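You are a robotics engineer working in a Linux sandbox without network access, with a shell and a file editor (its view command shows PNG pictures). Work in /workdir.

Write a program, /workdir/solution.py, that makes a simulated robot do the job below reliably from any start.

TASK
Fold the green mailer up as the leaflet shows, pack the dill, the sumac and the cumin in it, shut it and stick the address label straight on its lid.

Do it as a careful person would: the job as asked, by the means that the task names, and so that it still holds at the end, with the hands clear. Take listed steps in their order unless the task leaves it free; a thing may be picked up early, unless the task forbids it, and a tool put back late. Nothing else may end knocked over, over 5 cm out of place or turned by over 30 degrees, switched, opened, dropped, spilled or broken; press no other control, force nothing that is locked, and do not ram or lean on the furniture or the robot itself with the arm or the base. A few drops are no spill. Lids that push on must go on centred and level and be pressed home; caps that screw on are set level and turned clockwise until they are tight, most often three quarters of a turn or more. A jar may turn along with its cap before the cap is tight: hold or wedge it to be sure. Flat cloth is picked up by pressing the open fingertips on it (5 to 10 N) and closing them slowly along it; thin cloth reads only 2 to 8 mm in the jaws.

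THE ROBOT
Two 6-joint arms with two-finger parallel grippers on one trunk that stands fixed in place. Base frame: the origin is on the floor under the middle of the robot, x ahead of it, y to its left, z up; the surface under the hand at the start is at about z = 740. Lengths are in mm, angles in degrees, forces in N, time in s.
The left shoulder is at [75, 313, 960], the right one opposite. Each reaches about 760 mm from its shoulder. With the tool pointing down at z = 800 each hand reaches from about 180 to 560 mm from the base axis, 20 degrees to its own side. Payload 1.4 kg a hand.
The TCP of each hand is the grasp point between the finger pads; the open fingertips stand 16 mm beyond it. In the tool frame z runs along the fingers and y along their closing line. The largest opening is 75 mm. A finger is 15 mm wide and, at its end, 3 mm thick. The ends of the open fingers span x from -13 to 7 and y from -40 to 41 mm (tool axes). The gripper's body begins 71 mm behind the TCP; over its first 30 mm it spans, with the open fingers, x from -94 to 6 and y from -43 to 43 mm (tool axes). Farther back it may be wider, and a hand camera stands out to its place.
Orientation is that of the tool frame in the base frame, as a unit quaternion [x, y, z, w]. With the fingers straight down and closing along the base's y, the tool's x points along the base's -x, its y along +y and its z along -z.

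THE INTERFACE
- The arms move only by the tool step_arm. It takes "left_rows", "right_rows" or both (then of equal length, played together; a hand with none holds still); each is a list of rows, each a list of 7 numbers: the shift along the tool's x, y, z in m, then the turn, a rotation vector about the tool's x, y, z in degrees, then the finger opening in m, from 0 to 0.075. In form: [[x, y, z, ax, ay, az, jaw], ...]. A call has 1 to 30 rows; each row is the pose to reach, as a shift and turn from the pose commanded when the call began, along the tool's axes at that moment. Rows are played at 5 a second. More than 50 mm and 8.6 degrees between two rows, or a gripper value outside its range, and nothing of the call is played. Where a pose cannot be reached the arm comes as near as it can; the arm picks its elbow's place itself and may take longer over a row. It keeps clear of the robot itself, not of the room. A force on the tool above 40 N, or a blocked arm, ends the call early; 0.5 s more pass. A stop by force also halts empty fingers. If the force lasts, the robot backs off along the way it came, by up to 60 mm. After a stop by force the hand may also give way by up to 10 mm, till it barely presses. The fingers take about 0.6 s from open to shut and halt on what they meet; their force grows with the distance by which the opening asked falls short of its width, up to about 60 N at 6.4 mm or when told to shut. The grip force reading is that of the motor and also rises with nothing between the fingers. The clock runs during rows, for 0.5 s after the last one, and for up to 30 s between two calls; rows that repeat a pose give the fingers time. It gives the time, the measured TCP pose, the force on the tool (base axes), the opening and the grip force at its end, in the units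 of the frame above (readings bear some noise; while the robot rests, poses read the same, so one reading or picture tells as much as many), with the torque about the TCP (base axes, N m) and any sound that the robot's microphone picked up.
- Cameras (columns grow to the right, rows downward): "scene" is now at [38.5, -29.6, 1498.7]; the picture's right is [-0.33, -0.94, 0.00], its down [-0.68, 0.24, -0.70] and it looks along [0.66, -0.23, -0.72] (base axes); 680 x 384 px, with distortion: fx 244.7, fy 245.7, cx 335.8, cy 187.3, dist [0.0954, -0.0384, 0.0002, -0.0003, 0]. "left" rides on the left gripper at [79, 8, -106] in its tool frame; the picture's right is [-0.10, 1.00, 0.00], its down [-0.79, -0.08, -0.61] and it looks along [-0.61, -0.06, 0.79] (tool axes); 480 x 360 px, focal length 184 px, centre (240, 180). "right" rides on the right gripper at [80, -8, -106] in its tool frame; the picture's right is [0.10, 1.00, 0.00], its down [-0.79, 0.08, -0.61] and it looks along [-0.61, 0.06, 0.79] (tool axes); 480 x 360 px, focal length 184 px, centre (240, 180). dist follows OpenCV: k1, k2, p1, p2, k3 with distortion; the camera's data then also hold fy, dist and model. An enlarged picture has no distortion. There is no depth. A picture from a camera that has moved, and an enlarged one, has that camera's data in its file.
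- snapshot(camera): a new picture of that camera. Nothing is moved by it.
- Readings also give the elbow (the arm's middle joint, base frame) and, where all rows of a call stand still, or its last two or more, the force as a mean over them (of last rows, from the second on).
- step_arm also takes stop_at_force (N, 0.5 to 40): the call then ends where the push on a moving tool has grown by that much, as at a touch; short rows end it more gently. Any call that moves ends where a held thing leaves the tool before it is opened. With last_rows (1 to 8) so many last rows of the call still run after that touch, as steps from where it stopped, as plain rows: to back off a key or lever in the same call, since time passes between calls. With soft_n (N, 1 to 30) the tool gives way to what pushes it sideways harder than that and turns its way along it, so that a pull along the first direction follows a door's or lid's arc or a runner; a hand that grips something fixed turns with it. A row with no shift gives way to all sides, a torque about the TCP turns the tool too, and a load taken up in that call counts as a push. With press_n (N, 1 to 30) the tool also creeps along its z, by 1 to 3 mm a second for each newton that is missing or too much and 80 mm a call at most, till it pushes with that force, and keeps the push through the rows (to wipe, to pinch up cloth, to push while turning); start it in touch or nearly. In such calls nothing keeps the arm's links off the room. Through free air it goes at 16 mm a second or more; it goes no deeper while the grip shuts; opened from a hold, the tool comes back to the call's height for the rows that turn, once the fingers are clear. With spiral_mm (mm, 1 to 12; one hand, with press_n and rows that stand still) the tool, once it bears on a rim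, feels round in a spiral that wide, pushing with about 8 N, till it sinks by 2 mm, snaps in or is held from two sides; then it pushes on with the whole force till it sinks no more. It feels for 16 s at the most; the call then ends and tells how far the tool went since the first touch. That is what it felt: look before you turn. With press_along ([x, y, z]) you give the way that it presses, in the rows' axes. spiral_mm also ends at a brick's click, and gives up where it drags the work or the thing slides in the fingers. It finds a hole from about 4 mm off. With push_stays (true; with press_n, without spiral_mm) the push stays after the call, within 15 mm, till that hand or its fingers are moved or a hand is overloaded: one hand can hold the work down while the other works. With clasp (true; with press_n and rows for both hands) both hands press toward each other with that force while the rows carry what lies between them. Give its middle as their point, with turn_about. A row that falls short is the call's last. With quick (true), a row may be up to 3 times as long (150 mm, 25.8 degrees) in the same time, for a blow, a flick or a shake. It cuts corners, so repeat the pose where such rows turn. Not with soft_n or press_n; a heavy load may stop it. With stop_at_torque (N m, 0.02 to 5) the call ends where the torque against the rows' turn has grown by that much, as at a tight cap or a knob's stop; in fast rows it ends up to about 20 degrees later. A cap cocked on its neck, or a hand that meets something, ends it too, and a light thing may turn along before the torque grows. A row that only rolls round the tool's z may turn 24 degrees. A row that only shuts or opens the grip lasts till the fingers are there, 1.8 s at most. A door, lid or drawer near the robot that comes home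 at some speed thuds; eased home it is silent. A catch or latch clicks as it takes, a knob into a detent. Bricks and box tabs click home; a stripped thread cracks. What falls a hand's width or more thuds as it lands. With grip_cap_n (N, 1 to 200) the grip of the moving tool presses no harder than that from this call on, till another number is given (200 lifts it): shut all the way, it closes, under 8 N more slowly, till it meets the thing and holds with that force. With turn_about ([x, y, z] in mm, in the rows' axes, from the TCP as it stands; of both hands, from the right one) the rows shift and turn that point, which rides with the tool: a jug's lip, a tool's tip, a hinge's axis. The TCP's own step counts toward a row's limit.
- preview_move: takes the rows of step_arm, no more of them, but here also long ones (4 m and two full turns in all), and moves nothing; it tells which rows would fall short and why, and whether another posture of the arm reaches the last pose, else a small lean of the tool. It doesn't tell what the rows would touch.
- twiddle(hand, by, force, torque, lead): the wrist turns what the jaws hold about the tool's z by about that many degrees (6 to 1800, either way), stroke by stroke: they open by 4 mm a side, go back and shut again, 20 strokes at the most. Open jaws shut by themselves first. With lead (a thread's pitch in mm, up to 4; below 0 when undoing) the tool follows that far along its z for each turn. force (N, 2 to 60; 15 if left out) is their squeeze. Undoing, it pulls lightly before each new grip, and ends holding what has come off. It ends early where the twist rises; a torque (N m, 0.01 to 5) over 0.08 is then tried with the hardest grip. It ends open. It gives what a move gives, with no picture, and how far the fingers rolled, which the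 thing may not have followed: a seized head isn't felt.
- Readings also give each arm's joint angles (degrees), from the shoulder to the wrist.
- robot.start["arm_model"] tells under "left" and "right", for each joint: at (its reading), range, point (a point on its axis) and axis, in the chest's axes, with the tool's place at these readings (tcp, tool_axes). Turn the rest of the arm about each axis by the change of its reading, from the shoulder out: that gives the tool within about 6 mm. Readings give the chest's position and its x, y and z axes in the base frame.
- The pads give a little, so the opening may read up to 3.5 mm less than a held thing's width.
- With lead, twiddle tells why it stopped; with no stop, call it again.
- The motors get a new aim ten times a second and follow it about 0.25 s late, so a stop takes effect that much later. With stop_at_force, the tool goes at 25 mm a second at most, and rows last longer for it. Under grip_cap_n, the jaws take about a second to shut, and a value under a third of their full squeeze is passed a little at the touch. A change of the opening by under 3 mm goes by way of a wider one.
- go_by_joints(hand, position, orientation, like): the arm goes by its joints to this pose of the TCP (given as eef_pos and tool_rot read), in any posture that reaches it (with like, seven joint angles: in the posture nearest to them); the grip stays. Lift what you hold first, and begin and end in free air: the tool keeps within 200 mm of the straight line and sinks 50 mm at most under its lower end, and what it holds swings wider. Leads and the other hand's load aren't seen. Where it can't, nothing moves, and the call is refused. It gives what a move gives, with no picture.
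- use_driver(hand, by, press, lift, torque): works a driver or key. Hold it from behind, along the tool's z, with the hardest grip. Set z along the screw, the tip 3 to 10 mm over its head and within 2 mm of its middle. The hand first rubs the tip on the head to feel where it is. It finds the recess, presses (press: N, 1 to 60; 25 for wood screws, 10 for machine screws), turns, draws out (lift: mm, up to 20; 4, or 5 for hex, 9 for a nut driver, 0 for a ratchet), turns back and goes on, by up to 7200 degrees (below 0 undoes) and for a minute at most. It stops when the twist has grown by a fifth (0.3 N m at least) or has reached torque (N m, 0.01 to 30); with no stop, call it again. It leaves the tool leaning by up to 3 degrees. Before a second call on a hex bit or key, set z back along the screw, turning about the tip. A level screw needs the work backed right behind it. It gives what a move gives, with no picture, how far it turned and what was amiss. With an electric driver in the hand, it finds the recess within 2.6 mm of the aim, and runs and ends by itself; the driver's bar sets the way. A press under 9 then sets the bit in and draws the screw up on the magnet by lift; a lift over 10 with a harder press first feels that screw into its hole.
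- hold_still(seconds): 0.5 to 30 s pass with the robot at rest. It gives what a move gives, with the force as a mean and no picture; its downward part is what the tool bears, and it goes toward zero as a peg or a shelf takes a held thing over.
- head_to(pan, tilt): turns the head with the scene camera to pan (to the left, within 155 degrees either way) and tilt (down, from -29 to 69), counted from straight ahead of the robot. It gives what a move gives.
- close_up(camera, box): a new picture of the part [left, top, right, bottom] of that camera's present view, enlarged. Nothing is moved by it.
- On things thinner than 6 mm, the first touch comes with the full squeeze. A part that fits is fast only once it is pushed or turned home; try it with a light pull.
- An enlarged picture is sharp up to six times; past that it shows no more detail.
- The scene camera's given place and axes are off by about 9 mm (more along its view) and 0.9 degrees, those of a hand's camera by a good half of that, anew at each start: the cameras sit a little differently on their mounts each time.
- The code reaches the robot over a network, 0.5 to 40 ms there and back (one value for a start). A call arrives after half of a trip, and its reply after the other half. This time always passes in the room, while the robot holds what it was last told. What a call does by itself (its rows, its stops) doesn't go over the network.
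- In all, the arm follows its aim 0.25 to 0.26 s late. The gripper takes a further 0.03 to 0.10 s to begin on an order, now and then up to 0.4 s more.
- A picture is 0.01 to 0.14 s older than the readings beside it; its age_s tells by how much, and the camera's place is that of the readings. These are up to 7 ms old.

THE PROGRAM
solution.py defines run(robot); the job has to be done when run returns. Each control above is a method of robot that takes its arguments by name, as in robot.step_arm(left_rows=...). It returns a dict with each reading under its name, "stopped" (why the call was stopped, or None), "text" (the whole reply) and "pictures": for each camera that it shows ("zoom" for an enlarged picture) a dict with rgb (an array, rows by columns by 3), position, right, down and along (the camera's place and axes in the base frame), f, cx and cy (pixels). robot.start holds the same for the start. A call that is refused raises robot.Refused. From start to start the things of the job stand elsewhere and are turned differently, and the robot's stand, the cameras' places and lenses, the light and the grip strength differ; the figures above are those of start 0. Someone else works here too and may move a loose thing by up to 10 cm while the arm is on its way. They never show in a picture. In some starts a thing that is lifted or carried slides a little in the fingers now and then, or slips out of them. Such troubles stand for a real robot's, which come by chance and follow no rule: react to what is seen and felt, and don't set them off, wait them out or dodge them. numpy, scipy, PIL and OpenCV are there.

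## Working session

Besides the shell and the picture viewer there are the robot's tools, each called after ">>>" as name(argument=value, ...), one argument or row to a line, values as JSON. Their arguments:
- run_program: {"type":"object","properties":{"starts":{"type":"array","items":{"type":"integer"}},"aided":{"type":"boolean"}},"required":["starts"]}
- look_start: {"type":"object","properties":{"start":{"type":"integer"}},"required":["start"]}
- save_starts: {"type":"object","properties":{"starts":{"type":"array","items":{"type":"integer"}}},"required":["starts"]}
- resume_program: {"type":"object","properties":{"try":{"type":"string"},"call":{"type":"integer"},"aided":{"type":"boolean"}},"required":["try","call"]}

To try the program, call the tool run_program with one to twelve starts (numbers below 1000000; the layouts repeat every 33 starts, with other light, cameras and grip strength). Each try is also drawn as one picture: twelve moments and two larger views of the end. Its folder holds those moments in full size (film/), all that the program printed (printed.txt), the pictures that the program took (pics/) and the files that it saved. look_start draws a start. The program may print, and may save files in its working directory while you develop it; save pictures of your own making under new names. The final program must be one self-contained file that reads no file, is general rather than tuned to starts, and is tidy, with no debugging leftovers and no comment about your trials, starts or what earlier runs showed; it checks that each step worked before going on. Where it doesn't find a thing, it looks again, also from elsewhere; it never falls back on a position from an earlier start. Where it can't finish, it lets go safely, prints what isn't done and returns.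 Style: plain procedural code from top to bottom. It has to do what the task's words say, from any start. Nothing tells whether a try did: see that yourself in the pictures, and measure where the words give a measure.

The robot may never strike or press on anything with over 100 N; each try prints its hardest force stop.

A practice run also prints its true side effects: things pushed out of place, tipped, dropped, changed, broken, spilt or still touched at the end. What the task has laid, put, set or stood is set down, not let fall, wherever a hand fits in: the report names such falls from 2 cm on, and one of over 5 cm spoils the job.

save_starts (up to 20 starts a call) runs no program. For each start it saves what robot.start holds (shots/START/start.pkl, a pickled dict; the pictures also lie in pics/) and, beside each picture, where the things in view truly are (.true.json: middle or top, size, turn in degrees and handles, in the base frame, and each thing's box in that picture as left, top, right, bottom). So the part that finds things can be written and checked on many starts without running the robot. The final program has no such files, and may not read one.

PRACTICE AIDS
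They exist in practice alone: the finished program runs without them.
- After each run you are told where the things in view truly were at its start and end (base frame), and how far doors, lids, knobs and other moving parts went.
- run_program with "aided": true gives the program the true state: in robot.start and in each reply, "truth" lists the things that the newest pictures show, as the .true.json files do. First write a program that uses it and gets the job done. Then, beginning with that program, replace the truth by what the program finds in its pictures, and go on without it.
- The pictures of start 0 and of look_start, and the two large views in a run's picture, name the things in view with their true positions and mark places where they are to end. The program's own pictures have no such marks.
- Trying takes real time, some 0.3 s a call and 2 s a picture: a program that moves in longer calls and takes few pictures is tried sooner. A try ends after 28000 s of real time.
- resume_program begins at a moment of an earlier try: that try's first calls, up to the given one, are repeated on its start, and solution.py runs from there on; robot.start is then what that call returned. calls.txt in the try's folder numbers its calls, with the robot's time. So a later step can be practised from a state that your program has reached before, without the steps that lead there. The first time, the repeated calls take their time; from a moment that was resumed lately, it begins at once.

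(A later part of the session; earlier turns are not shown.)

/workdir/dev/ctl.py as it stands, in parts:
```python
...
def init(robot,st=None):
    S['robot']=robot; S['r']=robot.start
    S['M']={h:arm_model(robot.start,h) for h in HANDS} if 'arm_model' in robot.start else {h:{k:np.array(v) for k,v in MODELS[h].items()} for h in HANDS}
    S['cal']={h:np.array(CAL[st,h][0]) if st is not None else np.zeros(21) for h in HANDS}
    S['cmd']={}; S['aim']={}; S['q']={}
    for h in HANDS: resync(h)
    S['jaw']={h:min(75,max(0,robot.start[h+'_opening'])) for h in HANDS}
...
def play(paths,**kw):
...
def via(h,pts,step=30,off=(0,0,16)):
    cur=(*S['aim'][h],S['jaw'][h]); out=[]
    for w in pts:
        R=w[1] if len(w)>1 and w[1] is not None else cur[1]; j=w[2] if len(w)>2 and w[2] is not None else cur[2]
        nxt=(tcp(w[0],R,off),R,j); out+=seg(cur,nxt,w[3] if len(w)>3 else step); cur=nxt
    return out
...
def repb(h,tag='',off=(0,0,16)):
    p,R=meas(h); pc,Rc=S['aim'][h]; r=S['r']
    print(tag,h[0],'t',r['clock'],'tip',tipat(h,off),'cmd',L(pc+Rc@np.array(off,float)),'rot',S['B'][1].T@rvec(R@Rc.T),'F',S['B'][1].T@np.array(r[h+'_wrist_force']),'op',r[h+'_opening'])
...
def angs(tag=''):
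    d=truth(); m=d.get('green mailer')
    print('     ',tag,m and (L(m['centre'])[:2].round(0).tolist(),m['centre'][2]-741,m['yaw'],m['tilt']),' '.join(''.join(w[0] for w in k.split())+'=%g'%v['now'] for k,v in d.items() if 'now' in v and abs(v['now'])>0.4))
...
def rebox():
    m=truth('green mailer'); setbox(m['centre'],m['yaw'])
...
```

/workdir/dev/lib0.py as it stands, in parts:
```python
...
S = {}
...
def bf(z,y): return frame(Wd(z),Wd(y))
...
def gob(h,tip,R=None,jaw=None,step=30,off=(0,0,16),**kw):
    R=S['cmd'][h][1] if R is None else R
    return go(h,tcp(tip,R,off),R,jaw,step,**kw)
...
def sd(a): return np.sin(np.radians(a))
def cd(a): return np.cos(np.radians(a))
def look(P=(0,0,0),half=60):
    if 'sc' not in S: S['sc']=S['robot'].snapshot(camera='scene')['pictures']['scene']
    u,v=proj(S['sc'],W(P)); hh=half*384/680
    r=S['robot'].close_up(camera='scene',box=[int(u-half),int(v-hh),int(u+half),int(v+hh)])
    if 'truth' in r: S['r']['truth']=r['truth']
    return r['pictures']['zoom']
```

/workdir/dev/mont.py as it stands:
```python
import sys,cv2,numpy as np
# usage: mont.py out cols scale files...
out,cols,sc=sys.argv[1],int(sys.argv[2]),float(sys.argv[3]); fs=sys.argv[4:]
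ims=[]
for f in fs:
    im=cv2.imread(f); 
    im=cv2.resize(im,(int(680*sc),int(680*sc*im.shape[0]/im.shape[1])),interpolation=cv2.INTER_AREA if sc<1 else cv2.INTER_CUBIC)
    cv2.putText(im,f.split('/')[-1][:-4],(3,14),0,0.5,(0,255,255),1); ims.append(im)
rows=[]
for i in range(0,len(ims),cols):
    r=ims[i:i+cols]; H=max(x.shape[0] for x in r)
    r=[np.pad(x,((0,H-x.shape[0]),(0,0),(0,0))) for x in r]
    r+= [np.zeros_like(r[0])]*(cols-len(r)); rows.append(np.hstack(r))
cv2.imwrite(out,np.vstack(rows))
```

```bash
cd /workdir; ls; ls dev runs | head -100; cat dev/lib0.py; cat dev/b.sh dev/last.sh
```

```text
__pycache__
dev
pics
runs
shots
solution.py
start0
dev:
a1.py
a2.py
a3.py
a4.py
b.sh
cal.py
calc.py
ctl.py
e1.py
e2.py
e3.py
e4.py
e5.py
e6.py
fit0.py
kin.py
last.sh
lib0.py
mont.py
viz.py

runs:
002_start1
004_start1
005_start1
006_start19
007_start19
007_start27
007_start7
008_start19
008_start27
009_start19
009_start27
010_start19
011_start27
012_start27
013_start27
014_start27
import numpy as np, cv2, json, pickle
from scipy.spatial.transform import Rotation as Rot, Slerp
np.set_printoptions(precision=1, suppress=True, linewidth=200)
S = {}
import builtins
def print(*a):
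    with open('log.txt','a') as f: builtins.print(*a,file=f)
def unit(v):
    v=np.asarray(v,float); return v/np.linalg.norm(v)
def frame(z, y):
    z=unit(z); y=np.asarray(y,float); y=unit(y-z*(y@z))
    return np.column_stack([np.cross(y,z),y,z])
def init(robot):
    S['robot']=robot; S['r']=robot.start
    S['cmd']={h:meas(h) for h in('left','right')}
    S['jaw']={h:min(75,robot.start[h+'_opening']) for h in('left','right')}
def meas(h):
    r=S['r']; return np.array(r[h+'_eef_pos'],float), Rot.from_quat(r[h+'_tool_rot']).as_matrix()
def rows_for(h, poses):
    p0,R0=S['cmd'][h]
    return [[*(R0.T@(p-p0)/1000), *np.degrees(Rot.from_matrix(R0.T@R).as_rotvec()), j/1000] for p,R,j in poses]
def line(h,p,R=None,jaw=None,step=30,n=None):
    p0,R0=S['cmd'][h]; p=np.array(p,float)
    R=R0 if R is None else R; jaw=S['jaw'][h] if jaw is None else jaw
    rv=Rot.from_matrix(R0.T@R).as_rotvec()
    n=n or int(max(1,np.ceil(np.linalg.norm(p-p0)/step),np.ceil(np.degrees(np.linalg.norm(rv))/8)))
    return [(p0+(p-p0)*k/n,R0@Rot.from_rotvec(rv*k/n).as_matrix(),jaw) for k in range(1,n+1)]
def play(paths,**kw):
    n=max(len(v) for v in paths.values())
    paths={h:v+[v[-1]]*(n-len(v)) for h,v in paths.items()}
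    for i in range(0,n,30):
        a={h+'_rows':rows_for(h,v[i:i+30]) for h,v in paths.items()}
        r=S['r']=S['robot'].step_arm(**a,**kw)
        for h,v in paths.items():
            p,R,j=v[i:i+30][-1]; S['cmd'][h]=(p,R); S['jaw'][h]=j
        if r['stopped']:
            print('STOPPED',r['stopped'])
            for h in paths: S['cmd'][h]=meas(h)
            break
    return r
def go(h,p,R=None,jaw=None,step=30,**kw):
    return play({h:line(h,p,R,jaw,step)},**kw)
def rep(h,tag=''):
    p,R=meas(h); pc,Rc=S['cmd'][h]; r=S['r']
    print(tag,h,'t',r['clock'],'meas',p,'err',p-pc,'rot',np.degrees(Rot.from_matrix(R@Rc.T).as_rotvec()),'F',r[h+'_wrist_force'],'op',r[h+'_opening'],'q',r[h+'_joint angles'])
def proj(c,P):
    d=np.asarray(P,float)-c['position']
    x,y,z=d@c['right'],d@c['down'],d@c['along']
    a,b=x/z,y/z
    if 'dist' in c:
        k1,k2,p1,p2,k3=c['dist']; r2=a*a+b*b; g=1+k1*r2+k2*r2*r2+k3*r2**3
        a,b=a*g+2*p1*a*b+p2*(r2+2*a*a),b*g+p1*(r2+2*b*b)+2*p2*a*b
    return np.stack([c['cx']+c['f']*a,c['cy']+c.get('fy',c['f'])*b],-1)
def zoom(cam,P,half):
    r=S['robot'].snapshot(camera=cam); c=r['pictures'][cam]
    u,v=proj(c,P); H,W=c['rgb'].shape[:2]
    hh=half*H/W
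    u=np.clip(u,half,W-half); v=np.clip(v,hh,H-hh)
    return S['robot'].close_up(camera=cam,box=[int(u-half),int(v-hh),int(u+half),int(v+hh)])
DOWN=frame([0,0,-1],[0,1,0])
def setbox(c,yaw,z=740):
    y=np.radians(yaw); S['B']=(np.array([c[0],c[1],z],float),np.array([[np.cos(y),-np.sin(y),0],[np.sin(y),np.cos(y),0],[0,0,1]]))
def truth(name=None):
    t=S['r'].get('truth') or []
    if isinstance(t,dict): t=t['things']
    d={x['name'].replace('green mailer ',''):x for x in t}
    return d if name is None else d.get(name)
def angs(tag=''):
    d=truth(); m=d.get('green mailer')
    print(tag,'BOX',m and (m['centre'],m['yaw'],m['tilt']),{''.join(w[0] for w in k.split()):v['now'] for k,v in d.items() if 'now' in v and abs(v['now'])>0.5}, 'zero:',' '.join(''.join(w[0] for w in k.split()) for k,v in d.items() if 'now' in v and abs(v['now'])<=0.5))
def W(p): return S['B'][0]+S['B'][1]@np.array(p,float)
def Wd(v): return S['B'][1]@np.array(v,float)
def L(p): return S['B'][1].T@(np.array(p,float)-S['B'][0])
def bf(z,y): return frame(Wd(z),Wd(y))
def tcp(tip,R,off=(0,0,16)): return W(tip)-R@np.array(off,float)
def tipat(h,off=(0,0,16)):
    p,R=meas(h); return L(p+R@np.array(off,float))
def gob(h,tip,R=None,jaw=None,step=30,off=(0,0,16),**kw):
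    R=S['cmd'][h][1] if R is None else R
    return go(h,tcp(tip,R,off),R,jaw,step,**kw)
def repb(h,tag='',off=(0,0,16)):
    p,R=meas(h); pc,Rc=S['cmd'][h]; r=S['r']
    print(tag,h[0],'t',r['clock'],'tip',tipat(h,off),'cmd',L(pc+Rc@np.array(off,float)),'rot',np.degrees(S['B'][1].T@Rot.from_matrix(R@Rc.T).as_rotvec()),'F',S['B'][1].T@np.array(r[h+'_wrist_force']),'op',r[h+'_opening'])
def sd(a): return np.sin(np.radians(a))
def cd(a): return np.cos(np.radians(a))
def look(P=(0,0,0),half=60):
    if 'sc' not in S: S['sc']=S['robot'].snapshot(camera='scene')['pictures']['scene']
    u,v=proj(S['sc'],W(P)); hh=half*384/680
    r=S['robot'].close_up(camera='scene',box=[int(u-half),int(v-hh),int(u+half),int(v+hh)])
    if 'truth' in r: S['r']['truth']=r['truth']
    return r['pictures']['zoom']
#!/bin/bash
cd /workdir/dev; cat lib0.py kin.py fit0.py cal.py calc.py ctl.py "$@" > ../solution.py; python3 -m py_compile ../solution.py; date
#!/bin/bash
# last.sh cols scale
cd /workdir; date; d=$(ls -d runs/* | tail -1); echo $d; cat $d/log.txt | cut -c1-260; ls $d/pics/*zoom.png >/dev/null 2>&1 && python3 dev/mont.py /tmp/m.png ${1:-3} ${2:-0.7} $d/pics/*zoom.png || rm -f /tmp/m.png
```

```bash
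cd /workdir/dev; cat kin.py fit0.py cal.py ctl.py; head -c 1500 calc.py
```

```text
JI=[0,1,3,4,5,6]
def arm_model(start,h):
    m=start['arm_model'][h]; C=np.array(start['chest axes'],float).T; o=np.array(start['chest position'],float)
    return dict(at=np.array(m['at'])[JI],range=np.array(m['range'])[JI],point=np.array(m['point'])[JI]@C.T+o,
        axis=np.array([unit(a) for a in np.array(m['axis'])[JI]])@C.T,tcp=C@np.array(m['tcp'])+o,R=Rot.from_matrix(C@np.array(m['tool_axes']).T).as_matrix())
def rod(a,t):
    K=np.array([[0,-a[2],a[1]],[a[2],0,-a[0]],[-a[1],a[0],0]]); return np.eye(3)+np.sin(t)*K+(1-np.cos(t))*K@K
def fk(m,q):
    R=np.eye(3); t=np.zeros(3); pts=[]; axs=[]
    for k in range(6):
        pts.append(R@m['point'][k]+t); axs.append(R@m['axis'][k])
        Q=rod(m['axis'][k],np.radians(q[k]-m['at'][k]))
        t=t+R@(m['point'][k]-Q@m['point'][k]); R=R@Q
    return R@m['tcp']+t,R@m['R'],np.array(pts),np.array(axs)
def ik(m,p,R,q0,it=60):
    q=np.array(q0,float)
    for _ in range(it):
        P,Q,pts,axs=fk(m,q)
        e=np.r_[p-P,150*Rot.from_matrix(R@Q.T).as_rotvec()]
        if np.linalg.norm(e)<0.05: break
        J=np.vstack([np.cross(axs,P-pts).T,150*axs.T])
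        d=np.degrees(np.linalg.solve(J.T@J+25*np.eye(6),J.T@e))
        q=np.clip(q+d*min(1,15/np.abs(d).max()),m['range'][:,0],m['range'][:,1])
    return q,np.linalg.norm(e)
from scipy.optimize import least_squares
HALF=[(0,-87.5),(5.5,-89),(9.5,-93),(11,-98.5),(89.5,-98.5),(89.5,-96.5),(106,-96),(131,-81),(131,-52.5),(127.5,-49),None,
      (131,-47.7),(145.7,-47.7),(145.7,-43.5),(202.5,-40.5),(202.5,-12),None,(202.5,12),(202.5,40.5),(145.7,43.5),(145.7,47.7),(131,47.7),None,
      (127.5,49),(131,52.5),(131,81.5),(106,96.5),(96,96.7),None,(94,104.5),(100,108),(112,119),(125,139),(125,166),(82.5,181),(82.5,188),None,(77,189),(77,213),(75.3,221.5),(70.7,228.3),(64,232.8),(56,234.5),(0,234.5)]
def outline(step=5):
    P=[];N=[];I=[]
    for i,(a,b) in enumerate(zip(HALF,HALF[1:])):
        if a is None or b is None: continue
        a,b=np.array(a),np.array(b); l=np.linalg.norm(b-a)
        if l<4: continue
        n=max(1,int(l/step)); d=(b-a)/l
        for t in (np.arange(n)+.5)/n:
            for s in(1,-1):
                P.append([s*(a+t*(b-a))[0],(a+t*(b-a))[1],0]); N.append([s*d[1],-d[0],0]); I.append(i)
    return np.array(P),np.array(N),np.array(I)
OP,ON,OI=outline()
def sample(im,uv):
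    return cv2.remap(im,(uv[...,0]-.5).astype(np.float32),(uv[...,1]-.5).astype(np.float32),cv2.INTER_LINEAR,borderMode=cv2.BORDER_CONSTANT)
def moved(c,x,piv):
    Q=Rot.from_rotvec(np.radians(x[3:6])).as_matrix(); d=dict(c)
    d['position']=piv+Q@(c['position']-piv)+x[:3]
    for k in('right','down','along'): d[k]=Q@c[k]
    return d
def edges(c,P,N,rng):
    im=c['rgb'].astype(np.float32); H,Wd_=im.shape[:2]
    uv=proj(c,P); T=np.cross([0,0,1.],N); t=proj(c,P+T)-uv; n=np.stack([t[:,1],-t[:,0]],1); n/=np.linalg.norm(n,axis=1)[:,None]
    n*=np.sign(((proj(c,P+N)-uv)*n).sum(1))[:,None]
    s=np.arange(-rng-5,rng+5.1,0.5); pr=sample(im,uv[:,None]+s[None,:,None]*n[:,None])
    r=pr[...,0]; g=(pr[...,1]-r)/(pr[...,1]+r+10)
    k=np.arange(10,len(s)-10)
    rise=(r[:,k+2]-r[:,k-2])/(r[:,k+2]+r[:,k-2]+20)
    gin=np.maximum(g[:,k-6],g[:,k-10]); gout=g[:,k+5]
    sc=(r[:,k+2]-r[:,k-2])*((gin>0.08)&(gout<-0.025)&(r[:,k+5]>1.4*r[:,k-6]))
    j=(sc*(1-0.5*np.abs(s[k])/(rng+1))).argmax(1); i=np.arange(len(P))
    d=r[:,2:]-r[:,:-2]; kk=k[j][:,None]+np.arange(-3,4); w=np.maximum(d[i[:,None],kk-1],0)**2+1e-6
    pos=(w*s[kk]).sum(1)/w.sum(1)
    e=uv+pos[:,None]*n
    ok=(sc[i,j]>8)&((P-c['position'])@c['along']>30)&(e[:,0]>6)&(e[:,0]<Wd_-6)&(e[:,1]>6)&(e[:,1]<H-6)
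    return ok,e,n
def fit_cam(c,B,rngs=(25,15,8,4,3)):
    x=np.zeros(6); piv=c['position']
    for rng in rngs:
        d=moved(c,x,piv); P=B[0]+OP@B[1].T; N=ON@B[1].T
        P[:,2]+=np.where(((d['position']-P)*N).sum(1)>0,0,2.8)
        ok,e,n=edges(d,P,N,rng)
        f=lambda x:((proj(moved(c,x,piv),P[ok])-e[ok])*n[ok]).sum(1)
        x=least_squares(lambda x:np.r_[f(x),x*[.03,.03,.03,.1,.1,.1]*rng/25],x,loss='cauchy',f_scale=max(0.4,rng/6)).x
    res=f(x); d=moved(c,x,piv)
    sc=((proj(d,P[ok]+N[ok])-proj(d,P[ok]))*n[ok]).sum(1)
    return d,x,res,ok,-res/sc,(P[ok],e[ok],n[ok])
def rv(x): return Rot.from_rotvec(np.radians(x)).as_matrix()
def rvec(R): return np.degrees(Rot.from_matrix(R).as_rotvec())
def axes(c): return np.column_stack([c['right'],c['down'],c['along']])
def tau(P,Q,pts,axs):
    com=np.array([(pts[2]+pts[3])/2,(pts[3]+pts[4])/2,pts[5],P+Q@[-38,0,-95]]); w=np.array([.98,.47,.4,.7])*9.81e-3
    out=np.zeros(6)
    for j in(2,3,4):
        d=w[j-2:]@(com[j-2:]-pts[j]); out[j]=-d[1]*axs[j][0]+d[0]*axs[j][1]
    return out
def true_fk(m,x,q):
    t=tau(*fk(m,q))
    P,Q,_,_=fk(m,q+x[:6]+np.r_[0,0,x[18:21],0]*(t-[0,0,4.8,0.3,0,0]))
    G=rv(x[9:12]); o=m['point'][0]
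    return o+G@(P-o)+x[6:9],G@Q
def apexes(pics,tc,Rc):
    im=np.percentile(np.array([c['rgb'][...,1] for c in pics],np.float32),75,axis=0).astype(np.float32)
    c=dict(pics[0],position=tc,right=Rc[:,0],down=Rc[:,1],along=Rc[:,2]); out=[]
    for y in(-38.5,38.5):
        a=proj(c,[5,y,16]); d=unit(a-proj(c,[0,y,0])); e=np.array([-d[1],d[0]])
        s,t=np.meshgrid(np.arange(-30,22,.25),np.arange(-24,24,.25),indexing='ij')
        p=sample(im,a+s[...,None]*d+t[...,None]*e)
        m=p<(np.percentile(p[:40],15)+np.percentile(p[-60:],30))/2
        n,lab=cv2.connectedComponents(m.astype(np.uint8)); m=lab==np.bincount(lab[:8][m[:8]]).argmax()
        i=np.nonzero(m.sum(1)>=8)[0].max(); out.append(a+s[i,0]*d+t[0][m[i-4]].mean()*e)
    return np.array(out)
def calibrate(m,shots,B,tip=(5.8,38.5,15.3),wt=3,verbose=False):
    O=[]
    for c,q in shots:
        d,x,res,ok,mm,o=fit_cam(c,B); P,Q,_,_=fk(m,q)
        O.append((q,Q.T@(c['position']-P),Q.T@axes(c),d['position'],axes(d)))
    tc=np.mean([o[1] for o in O],0); Rc=Rot.from_matrix([o[2] for o in O]).mean().as_matrix()
    qs=[ik(m,c['position']-axes(c)@Rc.T@tc,axes(c)@Rc.T,q)[0] for c,q in shots]
    ap=apexes([c for c,q in shots],tc,Rc); T=np.array([[tip[0],-tip[1],tip[2]],tip])
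    def res(x):
        out=[]; t=tc+x[12:15]; R=rv(x[15:18])@Rc
        for o,q in zip(O,qs):
            P,Q=true_fk(m,x,q); Q2=o[4]@R.T
            out.append(np.r_[o[3]-Q2@t-P,4*rvec(Q2@Q.T)])
        c=dict(shots[0][0],position=t,right=R[:,0],down=R[:,1],along=R[:,2])
        return np.array(out),(proj(c,T)-ap).ravel()
    pri=0.7/np.r_[[3]*6,[10,10,3],[1]*3,[4]*3,[.5]*3,[.4]*3]; x0=np.zeros(21); x0[18]=0.4
    x=x0.copy(); w=np.ones(len(O))
    def f(x):
        a,b=res(x); return np.r_[(a*w[:,None]).ravel(),wt*b,(x-x0)*pri]
    for it in range(6):
        r=f(x); J=np.array([(f(x+.01*e)-r)/.01 for e in np.eye(len(x))]).T
        x=x-np.linalg.lstsq(J,r,rcond=None)[0]
        w=1/np.sqrt(1+(res(x)[0]**2).sum(1)/9)
    a,b=res(x); t=tc+x[12:15]; R=rv(x[15:18])@Rc
    if verbose:
        rays=np.c_[(ap-[240,180])/shots[0][0]['f'],[1,1]]@R.T
        k=np.linalg.lstsq(np.array([[rays[0,0],-rays[1,0]],[rays[0,2],-rays[1,2]],[rays[0,1],-rays[1,1]]]),[0,0,-77],rcond=None)[0]
        print('res',np.median(np.abs(a),0)*1.5,np.abs(a).max(0),'px',b,'\n x',x,'\n tips',t+k[:,None]*rays)
    return x,t,R
HANDS=('left','right')
def init(robot,st=None):
    S['robot']=robot; S['r']=robot.start
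    S['M']={h:arm_model(robot.start,h) for h in HANDS} if 'arm_model' in robot.start else {h:{k:np.array(v) for k,v in MODELS[h].items()} for h in HANDS}
    S['cal']={h:np.array(CAL[st,h][0]) if st is not None else np.zeros(21) for h in HANDS}
    S['cmd']={}; S['aim']={}; S['q']={}
    for h in HANDS: resync(h)
    S['jaw']={h:min(75,max(0,robot.start[h+'_opening'])) for h in HANDS}
def reading(h):
    r=S['r']; return np.array(r[h+'_eef_pos'],float), Rot.from_quat(r[h+'_tool_rot']).as_matrix()
def joints(h): return np.array(S['r'][h+'_joint angles'],float)[JI]
def meas(h):
    q=joints(h); P,Q=true_fk(S['M'][h],S['cal'][h],q)
    return P+reading(h)[0]-fk(S['M'][h],q)[0],Q
def resync(h):
    S['cmd'][h]=reading(h); S['aim'][h]=meas(h); S['q'][h]=joints(h)
def solve(h,p,R,q):
    m=S['M'][h]
    for _ in range(4):
        P,Q=true_fk(m,S['cal'][h],q); Pn,Qn,_,_=fk(m,q)
        if np.linalg.norm(P-p)<0.1 and np.abs(Q-R).max()<1e-3: break
        q,e=ik(m,p+Pn-P,Qn@Q.T@R,q)
    P,Q=true_fk(m,S['cal'][h],q)
    return q,np.linalg.norm(P-p)+2*np.linalg.norm(rvec(Q.T@R))
def seg(a,b,step=30,turn=7,n=None):
    (p0,R0,j0),(p,R,j)=a,b
    w=rvec(R0.T@R); t0,t1=p0+16*R0[:,2],p+16*R[:,2]
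    n=n or int(max(1,np.ceil(np.linalg.norm(p-p0)/step),np.ceil(np.linalg.norm(t1-t0)/step),np.ceil(np.linalg.norm(w)/turn)))
    Rs=[R0@rv(w*k/n) for k in range(1,n+1)]
    return [(t0+(t1-t0)*(k+1)/n-16*Q[:,2],Q,j) for k,Q in enumerate(Rs)]
def line(h,p,R=None,jaw=None,step=30,n=None):
    p0,R0=S['aim'][h]
    return seg((p0,R0,0),(np.array(p,float),R0 if R is None else R,S['jaw'][h] if jaw is None else jaw),step,n=n)
def play(paths,**kw):
    n=max(len(v) for v in paths.values())
    paths={h:v+[v[-1]]*(n-len(v)) for h,v in paths.items()}
    for i in range(0,n,30):
        a={}; end={}
        for h,v in paths.items():
            q=S['q'][h]; out=[]
            for p,R,j in v[i:i+30]:
                q,e=solve(h,p,R,q); P,Q,_,_=fk(S['M'][h],q); out.append((P,Q,j))
                if e>2: print('UNREACH',h,L(p),q,round(e,1))
            a[h+'_rows']=rows_for(h,out); end[h]=(P,Q,q,p,R,j)
        r=S['r']=S['robot'].step_arm(**a,**kw)
        for h,(P,Q,q,p,R,j) in end.items():
            S['cmd'][h]=(P,Q); S['q'][h]=q; S['aim'][h]=(p,R); S['jaw'][h]=j
        for l in r['text'].split('\n'):
            if not l.startswith(('clock','left_','right_','chest','head','left joints','right joints','stops so far')): print('TEXT',l)
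        if r['stopped'] or 'out of reach' in r['text']:
            for h in paths: resync(h)
            break
    return r
def via(h,pts,step=30,off=(0,0,16)):
    cur=(*S['aim'][h],S['jaw'][h]); out=[]
    for w in pts:
        R=w[1] if len(w)>1 and w[1] is not None else cur[1]; j=w[2] if len(w)>2 and w[2] is not None else cur[2]
        nxt=(tcp(w[0],R,off),R,j); out+=seg(cur,nxt,w[3] if len(w)>3 else step); cur=nxt
    return out
def settle(h,tip,R=None,off=(0,0,16),tol=0.8,n=3,mask=(1,1,1)):
    for _ in range(n):
        e=(np.array(tip)-tipat(h,off))*mask
        if np.abs(e).max()<tol: break
        p,Q=S['aim'][h]; play({h:[(p+Wd(e),Q,S['jaw'][h])]})
def repb(h,tag='',off=(0,0,16)):
    p,R=meas(h); pc,Rc=S['aim'][h]; r=S['r']
    print(tag,h[0],'t',r['clock'],'tip',tipat(h,off),'cmd',L(pc+Rc@np.array(off,float)),'rot',S['B'][1].T@rvec(R@Rc.T),'F',S['B'][1].T@np.array(r[h+'_wrist_force']),'op',r[h+'_opening'])
def hz(h,k=2.5,at=(240,165)):
    w,hh=240/k,180/k
    r=S['robot'].close_up(camera=h,box=[int(at[0]-w),int(at[1]-hh),int(at[0]+w),int(at[1]+hh)])
    if 'truth' in r: S['r']['truth']=r['truth']
    return r['pictures']['zoom']
def angs(tag=''):
    d=truth(); m=d.get('green mailer')
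    print('     ',tag,m and (L(m['centre'])[:2].round(0).tolist(),m['centre'][2]-741,m['yaw'],m['tilt']),' '.join(''.join(w[0] for w in k.split())+'=%g'%v['now'] for k,v in d.items() if 'now' in v and abs(v['now'])>0.4))
import time
def low(R,jaw=0):
    c=[(x,y,16) for x in(-7,5) for y in(-jaw/2-3,jaw/2+3)]
    return min((R@(np.array(p)-[0,0,16]))[2] for p in c)
def bias(h,off=(0,0,16)):
    p,R=S['aim'][h]; return L(p+R@np.array(off,float))-tipat(h,off)
def nudge(h,d,n=1,R=None,jaw=None,**kw):
    p,Q=S['aim'][h]; return play({h:line(h,p+Wd(d),R,jaw,n=n)},**kw)
def ang(name):
    t=truth(name); return t['now'] if t else None
def rebox():
    m=truth('green mailer'); setbox(m['centre'],m['yaw'])
def rel(h,ds,jaw=None):
    p,Q=S['aim'][h]; j=S['jaw'][h] if jaw is None else jaw
    return [(p+Wd(d),Q,j) for d in ds]
CAL={(19, 'left'): [[-0.5236, 1.3383, -0.3143, 4.6257, 0.1496, -1.6114, 13.5691, -3.2947, -2.6482, 0.3532, -0.9881, 0.0618, -2.2514, 1.6123, 6.9067, 0.0271, -0.4846, 0.1466, 0.1656, 0.4362, 0.2326], [76.8991, 9.3881, -99.6223], [[-0.1016, -0.7813, -0.6158], [0.9948, -0.08, -0.0626], [-0.0004, -0.619, 0.7854]]], (19, 'right'): [[0.3332, 0.7581, -0.0093, 0.7192, -0.3152, -1.3402, 5.7042, -2.3549, 0.1146, -0.134, -0.7384, 0.037, -3.9895, 5.7032, 2.6342, 0.4517, -0.3801, -0.3513, 0.2055, 0.3696, 0.3864], [76.0553, -2.3029, -102.6388], [[0.1022, -0.782, -0.6148], [0.9947, 0.0859, 0.056], [0.009, -0.6173, 0.7867]]], (27, 'left'): [[-0.6787, 0.5289, 0.2326, 0.9099, -2.3877, 4.2043, 4.0829, 5.1419, 1.2176, 0.5078, -0.3168, 0.0766, -1.276, -0.4854, 8.0318, -0.1201, -0.3786, -0.4225, 0.1883, 0.3957, 0.4319], [77.8751, 7.1578, -98.4894], [[-0.0901, -0.784, -0.6142], [0.9959, -0.0724, -0.0538], [-0.0023, -0.6166, 0.7873]]], (27, 'right'): [[-0.1505, 0.6517, -0.2428, 2.5152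, -0.4578, 0.6706, 9.5028, -2.1327, -2.2123, 0.001, -0.5024, -0.0167, -2.2194, -0.6535, 1.2955, 0.3896, 0.1753, -0.0059, 0.4484, 0.3147, 0.1265], [77.7404, -8.7997, -103.7627], [[0.0971, -0.789, -0.6067], [0.9952, 0.0816, 0.0532], [0.0075, -0.609, 0.7932]]]}
MODELS={'left': {'at': [13.68, 9.92, 89.54, 80.07, 89.52, 13.13], 'range': [[-148.0, 173.0], [-88.0, 118.0], [2.0, 175.0], [-88.0, 88.0], [2.0, 178.0], [-118.0, 118.0]], 'point': [[60.1, 300.2, 919.1], [79.5, 295.4, 960.0], [123.7, 284.7, 1220.1], [368.1, 225.2, 123
```

```bash
cd /workdir; cat dev/e6.py; ls runs/014_start27 runs/014_start27/*; cat runs/014_start27/log.txt | cut -c1-220; ls runs/004_start1/pics runs/005_start1/pics
```

```text
def run(robot):
    t0=time.time()
    init(robot,27); rebox()
    S['r']=robot.head_to(pan=0, tilt=62)
    RL=bf([sd(10),0,-cd(10)],[-1,0,0]); oL=(0,0,16)
    RR=bf([-sd(5),0,-cd(5)],[-1,0,0])
    play({'left':via('left',[([-20,25,130],RL,0),([-20,25,12],RL,0)],off=oL),'right':via('right',[([208,25,130],RR,0),([208,25,12],RR,0)])})
    gob('left',[-20,25,-8],step=4,off=oL); repb('left',off=oL)
    for name,R,jaw in(('closed5',RR,0),('open15',bf([-sd(15),0,-cd(15)],[-1,0,0]),75),('x0',bf([0,0,-1],[0,1,0]),0)):
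        print(name,time.time()-t0); rebox()
        o=(0,0,16) if jaw==0 else (0,-jaw/2,16)
        X=207 if name!='x0' else 212
        play({'right':via('right',[([X,25,25],R,jaw),([X,25,6],R,jaw)],off=o,step=15)}); settle('right',[X,25,6],off=o,n=1); repb('right',off=o)
        nudge('right',[0,0,-6],n=4); repb('right',off=o)
        nudge('right',[-10,0,0],n=3); repb('right',off=o); angs()
        nudge('right',[-10,0,0],n=3); repb('right',off=o); angs()
        hz('right',4,at=(240,160) if jaw==0 else (180,165))
        for k in range(5):
            nudge('right',[0,0,3],n=1); repb('right',off=o); angs()
        hz('right',4,at=(240,160) if jaw==0 else (180,165))
        if ang('right inner wall')+ang('right outer wall')>5: break
    print(time.time()-t0)
runs/014_start27/calls.txt
runs/014_start27/film.png
runs/014_start27/log.txt
runs/014_start27/printed.txt
runs/014_start27/solution.py

runs/014_start27:
calls.txt
film
film.png
log.txt
pics
printed.txt
solution.py

runs/014_start27/film:
00_0s.png
01_7s.png
02_7s.png
03_13s.png
04_19s.png
05_19s.png
06_25s.png
07_25s.png
08_31s.png
09_37s.png
10_37s.png
11_41s.png

runs/014_start27/pics:
000_left.json
000_left.png
000_right.json
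000_right.png
000_scene.json
000_scene.png
011_zoom.json
011_zoom.png
017_zoom.json
017_zoom.png
024_zoom.json
024_zoom.png
031_zoom.json
031_zoom.png
038_zoom.json
038_zoom.png
045_zoom.json
045_zoom.png
 l t 8.2 tip [-20.1  21.9   0.3] cmd [-20.  25.  -8.] rot [-1.3 -0.5  1.2] F [-1.   2.9 15.1] op 0.0
closed5 11.098670959472656
 r t 10.1 tip [207.7  24.4   5.2] cmd [205.2  25.6   3.9] rot [ 0.2 -0.3  0.3] F [ 1.1 -3.3  0.3] op 0.1
 r t 11.5 tip [207.7  25.   -0.4] cmd [205.2  25.6  -2.1] rot [ 0.2 -0.3  0.2] F [ 1.8 -2.3  2.7] op 0.1
 r t 12.7 tip [203.4  24.5  -0.6] cmd [195.2  25.6  -2.1] rot [ 0.4 -1.4  0.8] F [ 4.7 -3.7  2.6] op 0.1
       ([0.0, 0.0], 0.0, -95.0, 0) 
 r t 13.8 tip [202.4  24.7  -0.5] cmd [185.2  25.6  -2.1] rot [ 0.1 -3.6  1.2] F [ 7.8 -2.5  5.1] op 0.1
       ([0.0, 0.0], 0.0, -95.0, 0) 
 r t 14.6 tip [202.4  24.8  -0.2] cmd [185.2  25.6   0.9] rot [ 0.3 -3.7  1.2] F [ 7.7 -3.1  1.8] op 0.1
       ([0.0, 0.0], 0.0, -95.0, 0) 
 r t 15.3 tip [202.2  25.1   1. ] cmd [185.2  25.6   3.9] rot [ 0.2 -3.7  1.2] F [ 6.2 -0.3 -0.3] op 0.1
       ([0.0, 0.0], 0.0, -95.0, 0) 
 r t 16.1 tip [202.   24.9   2.2] cmd [185.2  25.6   6.9] rot [ 0.2 -3.7  1.2] F [ 4.5  2.3 -2.3] op 0.1
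       ([0.0, 0.0], 0.0, -95.0, 0) riw=0.7 rwt=0.7
 r t 16.8 tip [201.9  25.    5.1] cmd [185.2  25.6   9.9] rot [ 0.1 -3.8  1.1] F [ 4.5  1.1 -3.1] op 0.1
       ([0.0, 0.0], 0.0, -95.0, 0) riw=1.9 rwt=2
 r t 17.6 tip [201.5  24.8   8.9] cmd [185.2  25.6  12.9] rot [ 0.1 -3.8  1.1] F [ 4.7  1.7 -2.7] op 0.1
       ([0.0, 0.0], 0.0, -95.0, 0) riw=2.9 rwt=3 row=1.2
open15 32.63224816322327
TEXT stopped in row 1 (left hand): the force on the tool passed its limit at 40 N (the readings are from after the stop); the commanded pose is now the measured one
 r t 20.0 tip [221.   24.    3.5] cmd [221.   24.    3.5] rot [-0.  0. -0.] F [-1.8  4.8 -1.6] op 75.0
 r t 21.4 tip [221.9  24.9   1.4] cmd [221.   24.   -2.5] rot [ 0.3 -0.2  0.4] F [ 0.4 -0.6  1.8] op 75.0
 r t 22.6 tip [212.5  26.7   0.5] cmd [211.   24.   -2.5] rot [ 0.6 -0.1  1.4] F [ 2.3 -3.3  1.8] op 75.0
       ([-65.0, -4.0], 0.0, -94.0, 0) riw=1.9 rwt=0.9 rbe=0.9 fw=0.5 rfe=0.9 lbe=0.6
 r t 23.7 tip [202.5  26.8  -0.2] cmd [201.   24.   -2.5] rot [ 0.7 -0.1  1.4] F [ 2.3 -4.3  1.6] op 75.0
       ([-65.0, -4.0], 0.0, -94.0, 0) riw=1.9 rwt=0.9 rbe=0.9 fw=0.5 rfe=0.9 lbe=0.6
 r t 24.5 tip [202.7  25.7   0.9] cmd [201.   24.    0.5] rot [ 0.3 -0.3  1.3] F [ 1.6 -3.5 -0.8] op 75.0
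       ([-65.0, -4.0], 0.0, -94.0, 0) riw=1.9 rwt=0.9 rbe=0.9 fw=0.5 rfe=0.9 lbe=0.6
 r t 25.2 tip [202.5  25.8   2.6] cmd [201.   24.    3.5] rot [ 0.2 -0.3  1.4] F [ 0.9 -0.9 -1.6] op 75.0
       ([-65.0, -4.0], 0.0, -94.0, 0) riw=1.9 rwt=0.9 rbe=0.9 fw=0.5 rfe=0.9 lbe=0.6
 r t 26.0 tip [203.   25.2   5.1] cmd [201.   24.    6.5] rot [ 0.2 -0.4  1.3] F [-0.5  1.9 -2.5] op 75.0
       ([-65.0, -4.0], 0.0, -94.0, 0) riw=1.9 rwt=0.9 rbe=0.9 fw=0.5 rfe=0.9 lbe=0.6
 r t 26.7 tip [202.9  24.8   7.5] cmd [201.   24.    9.5] rot [ 0.1 -0.4  1.4] F [-0.2  0.4 -3.4] op 75.0
       ([-65.0, -4.0], 0.0, -94.0, 0) riw=1.9 rwt=0.9 rbe=0.9 fw=0.5 rfe=0.9 lbe=0.6
 r t 27.5 tip [202.9  24.8  10.8] cmd [201.   24.   12.5] rot [ 0.1 -0.4  1.3] F [ 0.6 -0.  -2. ] op 75.0
       ([-65.0, -4.0], 0.0, -94.0, 0) riw=1.9 rwt=0.9 rbe=0.9 fw=0.5 rfe=0.9 lbe=0.6
x0 53.255436420440674
 r t 32.1 tip [212.8  24.7   5.8] cmd [209.9  26.9   3.3] rot [ 0.  -0.5  1.5] F [ 3.  -3.7  1.9] op 0.1
 r t 33.4 tip [211.8  26.    0.3] cmd [209.9  26.9  -2.7] rot [ 0.  -0.5  1.4] F [ 0.8 -1.8  2.5] op 0.1
UNREACH right [199.9  26.9  13.3] [ 24.8  41.4 102.6  33.9  90.2 118. ] 2.7
 r t 34.9 tip [209.9  25.5  -0. ] cmd [199.9  26.9  -2.7] rot [ 0.  -2.2  1.7] F [ 6.3 -1.8 11.8] op 0.1
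       ([0.0, 0.0], 0.0, -94.0, 0) riw=1.9 rwt=0.9 rbe=0.9 fw=0.5 rfe=0.9 lbe=0.6
UNREACH right [196.6  26.9  13.3] [ 25.2  41.7 102.1  34.1  90.2 118. ] 3.9
UNREACH right [193.2  26.9  13.3] [ 25.6  41.9 101.6  34.4  90.2 118. ] 5.0
UNREACH right [189.9  26.9  13.3] [ 26.1  42.2 101.   34.6  90.2 118. ] 6.2
 r t 36.3 tip [207.6  25.2  -0.3] cmd [189.9  26.9  -2.7] rot [ 0.4 -4.2  2.8] F [ 7.9 -2.3 10.3] op 0.1
       ([0.0, 0.0], 0.0, -94.0, 0) riw=1.9 rwt=0.9 rbe=0.9 fw=0.5 rfe=0.9 lbe=0.6
UNREACH right [189.9  26.9  16.3] [ 26.1  41.8 100.9  35.1  90.2 118. ] 6.2
 r t 37.1 tip [207.1  25.4   0.4] cmd [189.9  26.9   0.3] rot [ 0.4 -4.   2.8] F [ 7.9 -0.9  6.2] op 0.1
       ([0.0, 0.0], 0.0, -94.0, 0) riw=1.9 rwt=0.9 rbe=0.9 fw=0.5 rfe=0.9 lbe=0.6
UNREACH right [189.9  26.9  19.3] [ 26.1  41.4 100.8  35.6  90.2 118. ] 6.2
 r t 38.0 tip [204.1  24.1   1.2] cmd [189.9  26.9   3.3] rot [ 0.3 -3.7  3.1] F [ 4.  -2.4  0.5] op 0.1
       ([-4.0, -1.0], 0.0, -94.0, 0) riw=1.9 rwt=0.9 rbe=0.9 fw=0.5 rfe=0.9 lbe=0.6
UNREACH right [189.9  26.9  22.3] [ 26.1  41.  100.7  36.1  90.2 118. ] 6.2
 r t 39.0 tip [200.9  23.5   2.9] cmd [189.9  26.9   6.3] rot [ 0.  -2.9  3.1] F [ 2.7  0.1 -1.9] op 0.1
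       ([-7.0, -0.0], 0.0, -95.0, 0) riw=1.8 rwt=0.8 rbe=0.9 row=0.9 fw=0.5 rfe=0.9 lbe=0.6
UNREACH right [189.9  26.9  25.3] [ 26.1  40.6 100.6  36.7  90.2 118. ] 6.2
 r t 39.9 tip [201.   23.5   4.8] cmd [189.9  26.9   9.3] rot [ 0.  -2.9  3.1] F [ 2.1  0.  -2.7] op 0.1
       ([-7.0, -0.0], 0.0, -95.0, 0) riw=1.8 rwt=0.8 rbe=0.9 row=1.8 fw=0.5 rfe=0.9 lbe=0.6
UNREACH right [189.9  26.9  28.3] [ 26.   40.2 100.4  37.2  90.2 118. ] 6.2
 r t 40.8 tip [200.8  23.6   8.5] cmd [189.9  26.9  12.3] rot [ 0.  -2.9  3.2] F [ 1.1  1.8 -2.2] op 0.1
       ([-7.0, -0.0], 0.0, -95.0, 0) riw=2.1 rwt=1.6 rbe=0.9 row=3.2 fw=0.5 rfe=0.9 lbe=0.6
81.90059280395508
runs/004_start1/pics:
000_left.json
000_left.png
000_right.json
000_right.png
000_scene.json
000_scene.png
002_scene.json
002_scene.png
003_zoom.json
003_zoom.png
004_zoom.json
004_zoom.png
005_zoom.json
005_zoom.png
006_zoom.json
006_zoom.png
007_zoom.json
007_zoom.png
009_zoom.json
009_zoom.png
010_zoom.json
010_zoom.png
011_zoom.json
011_zoom.png

runs/005_start1/pics:
000_left.json
000_left.png
000_right.json
000_right.png
000_scene.json
000_scene.png
002_scene.json
002_scene.png
003_zoom.json
003_zoom.png
004_scene.json
004_scene.png
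005_zoom.json
005_zoom.png
009_scene.json
009_scene.png
010_zoom.json
010_zoom.png
013_scene.json
013_scene.png
014_zoom.json
014_zoom.png
016_scene.json
016_scene.png
017_zoom.json
017_zoom.png
019_scene.json
019_scene.png
020_zoom.json
020_zoom.png
023_scene.json
023_scene.png
024_zoom.json
024_zoom.png
```

View /workdir/runs/004_start1/pics/003_zoom.png

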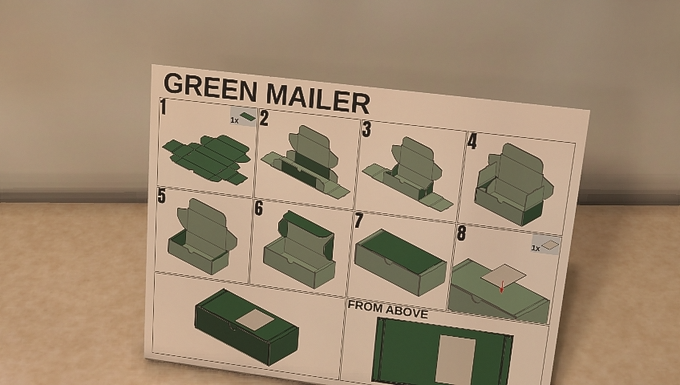

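View /workdir/start0/pics/000_scene.png

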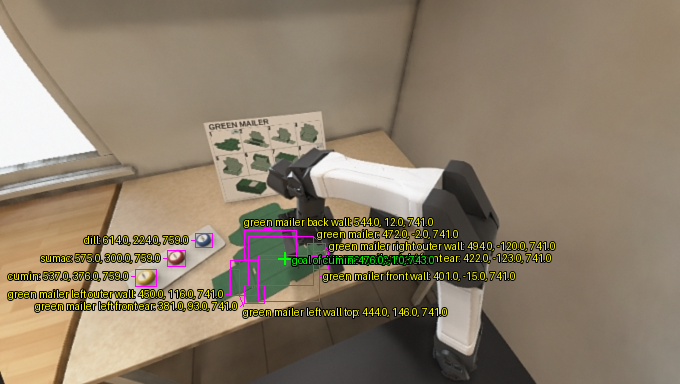

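```bash
cd /workdir/dev; cat > e7.py <<'EOF'
def run(robot):
    init(robot,27); rebox()
    S['r']=robot.head_to(pan=0, tilt=62)
    RL=bf([sd(25),0,-cd(25)],[-1,0,0])
    RR=lambda t: bf([-sd(t),0,-cd(t)],[-1,0,0])
    play({'left':via('left',[([0,25,130],RL,0),([0,25,12],RL,0)]),'right':via('right',[([208,25,130],RR(5),0),([208,25,8],RR(5),0)])})
    play({'left':via('left',[([0,25,-8],RL,0,5)]),'right':via('right',[([206,25,-2],RR(5),0,3)])}); repb('left'); repb('right')
    play({'right':via('right',[([186,25,-2],None,0,4),([186,25,12],None,0,3)])}); repb('right'); angs()
    for p,t in(([183,25,25],5),([175,25,35],10),([160,25,35],20),([140,25,30],30)):
        gob('right',p,RR(t),step=6); repb('right'); angs()
    look()
    def tip(a,r=40): return [93+r*cd(a)+4*sd(a),25,1.4+r*sd(a)-4*cd(a)]
    for a in(45,70,90,110,130,150):
        gob('right',tip(a),RR(30),step=8); repb('right','push%d'%a); angs()
        if a in(90,150): look()
        play({'right':via('right',[(tip(b),RR(30),0,20) for b in range(a-15,max(a-76,10),-15)])}); repb('right','  rel'); angs()
        play({'right':via('right',[(tip(b),RR(30),0,20) for b in range(max(a-60,25),a,15)])})
    play({'right':via('right',[(tip(b),RR(30),0,20) for b in range(135,30,-15)])})
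    for k in range(3):
        S['r']=robot.hold_still(seconds=2); angs()
    look()
EOF
./b.sh e7.py
```

```text
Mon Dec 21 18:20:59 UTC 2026
```

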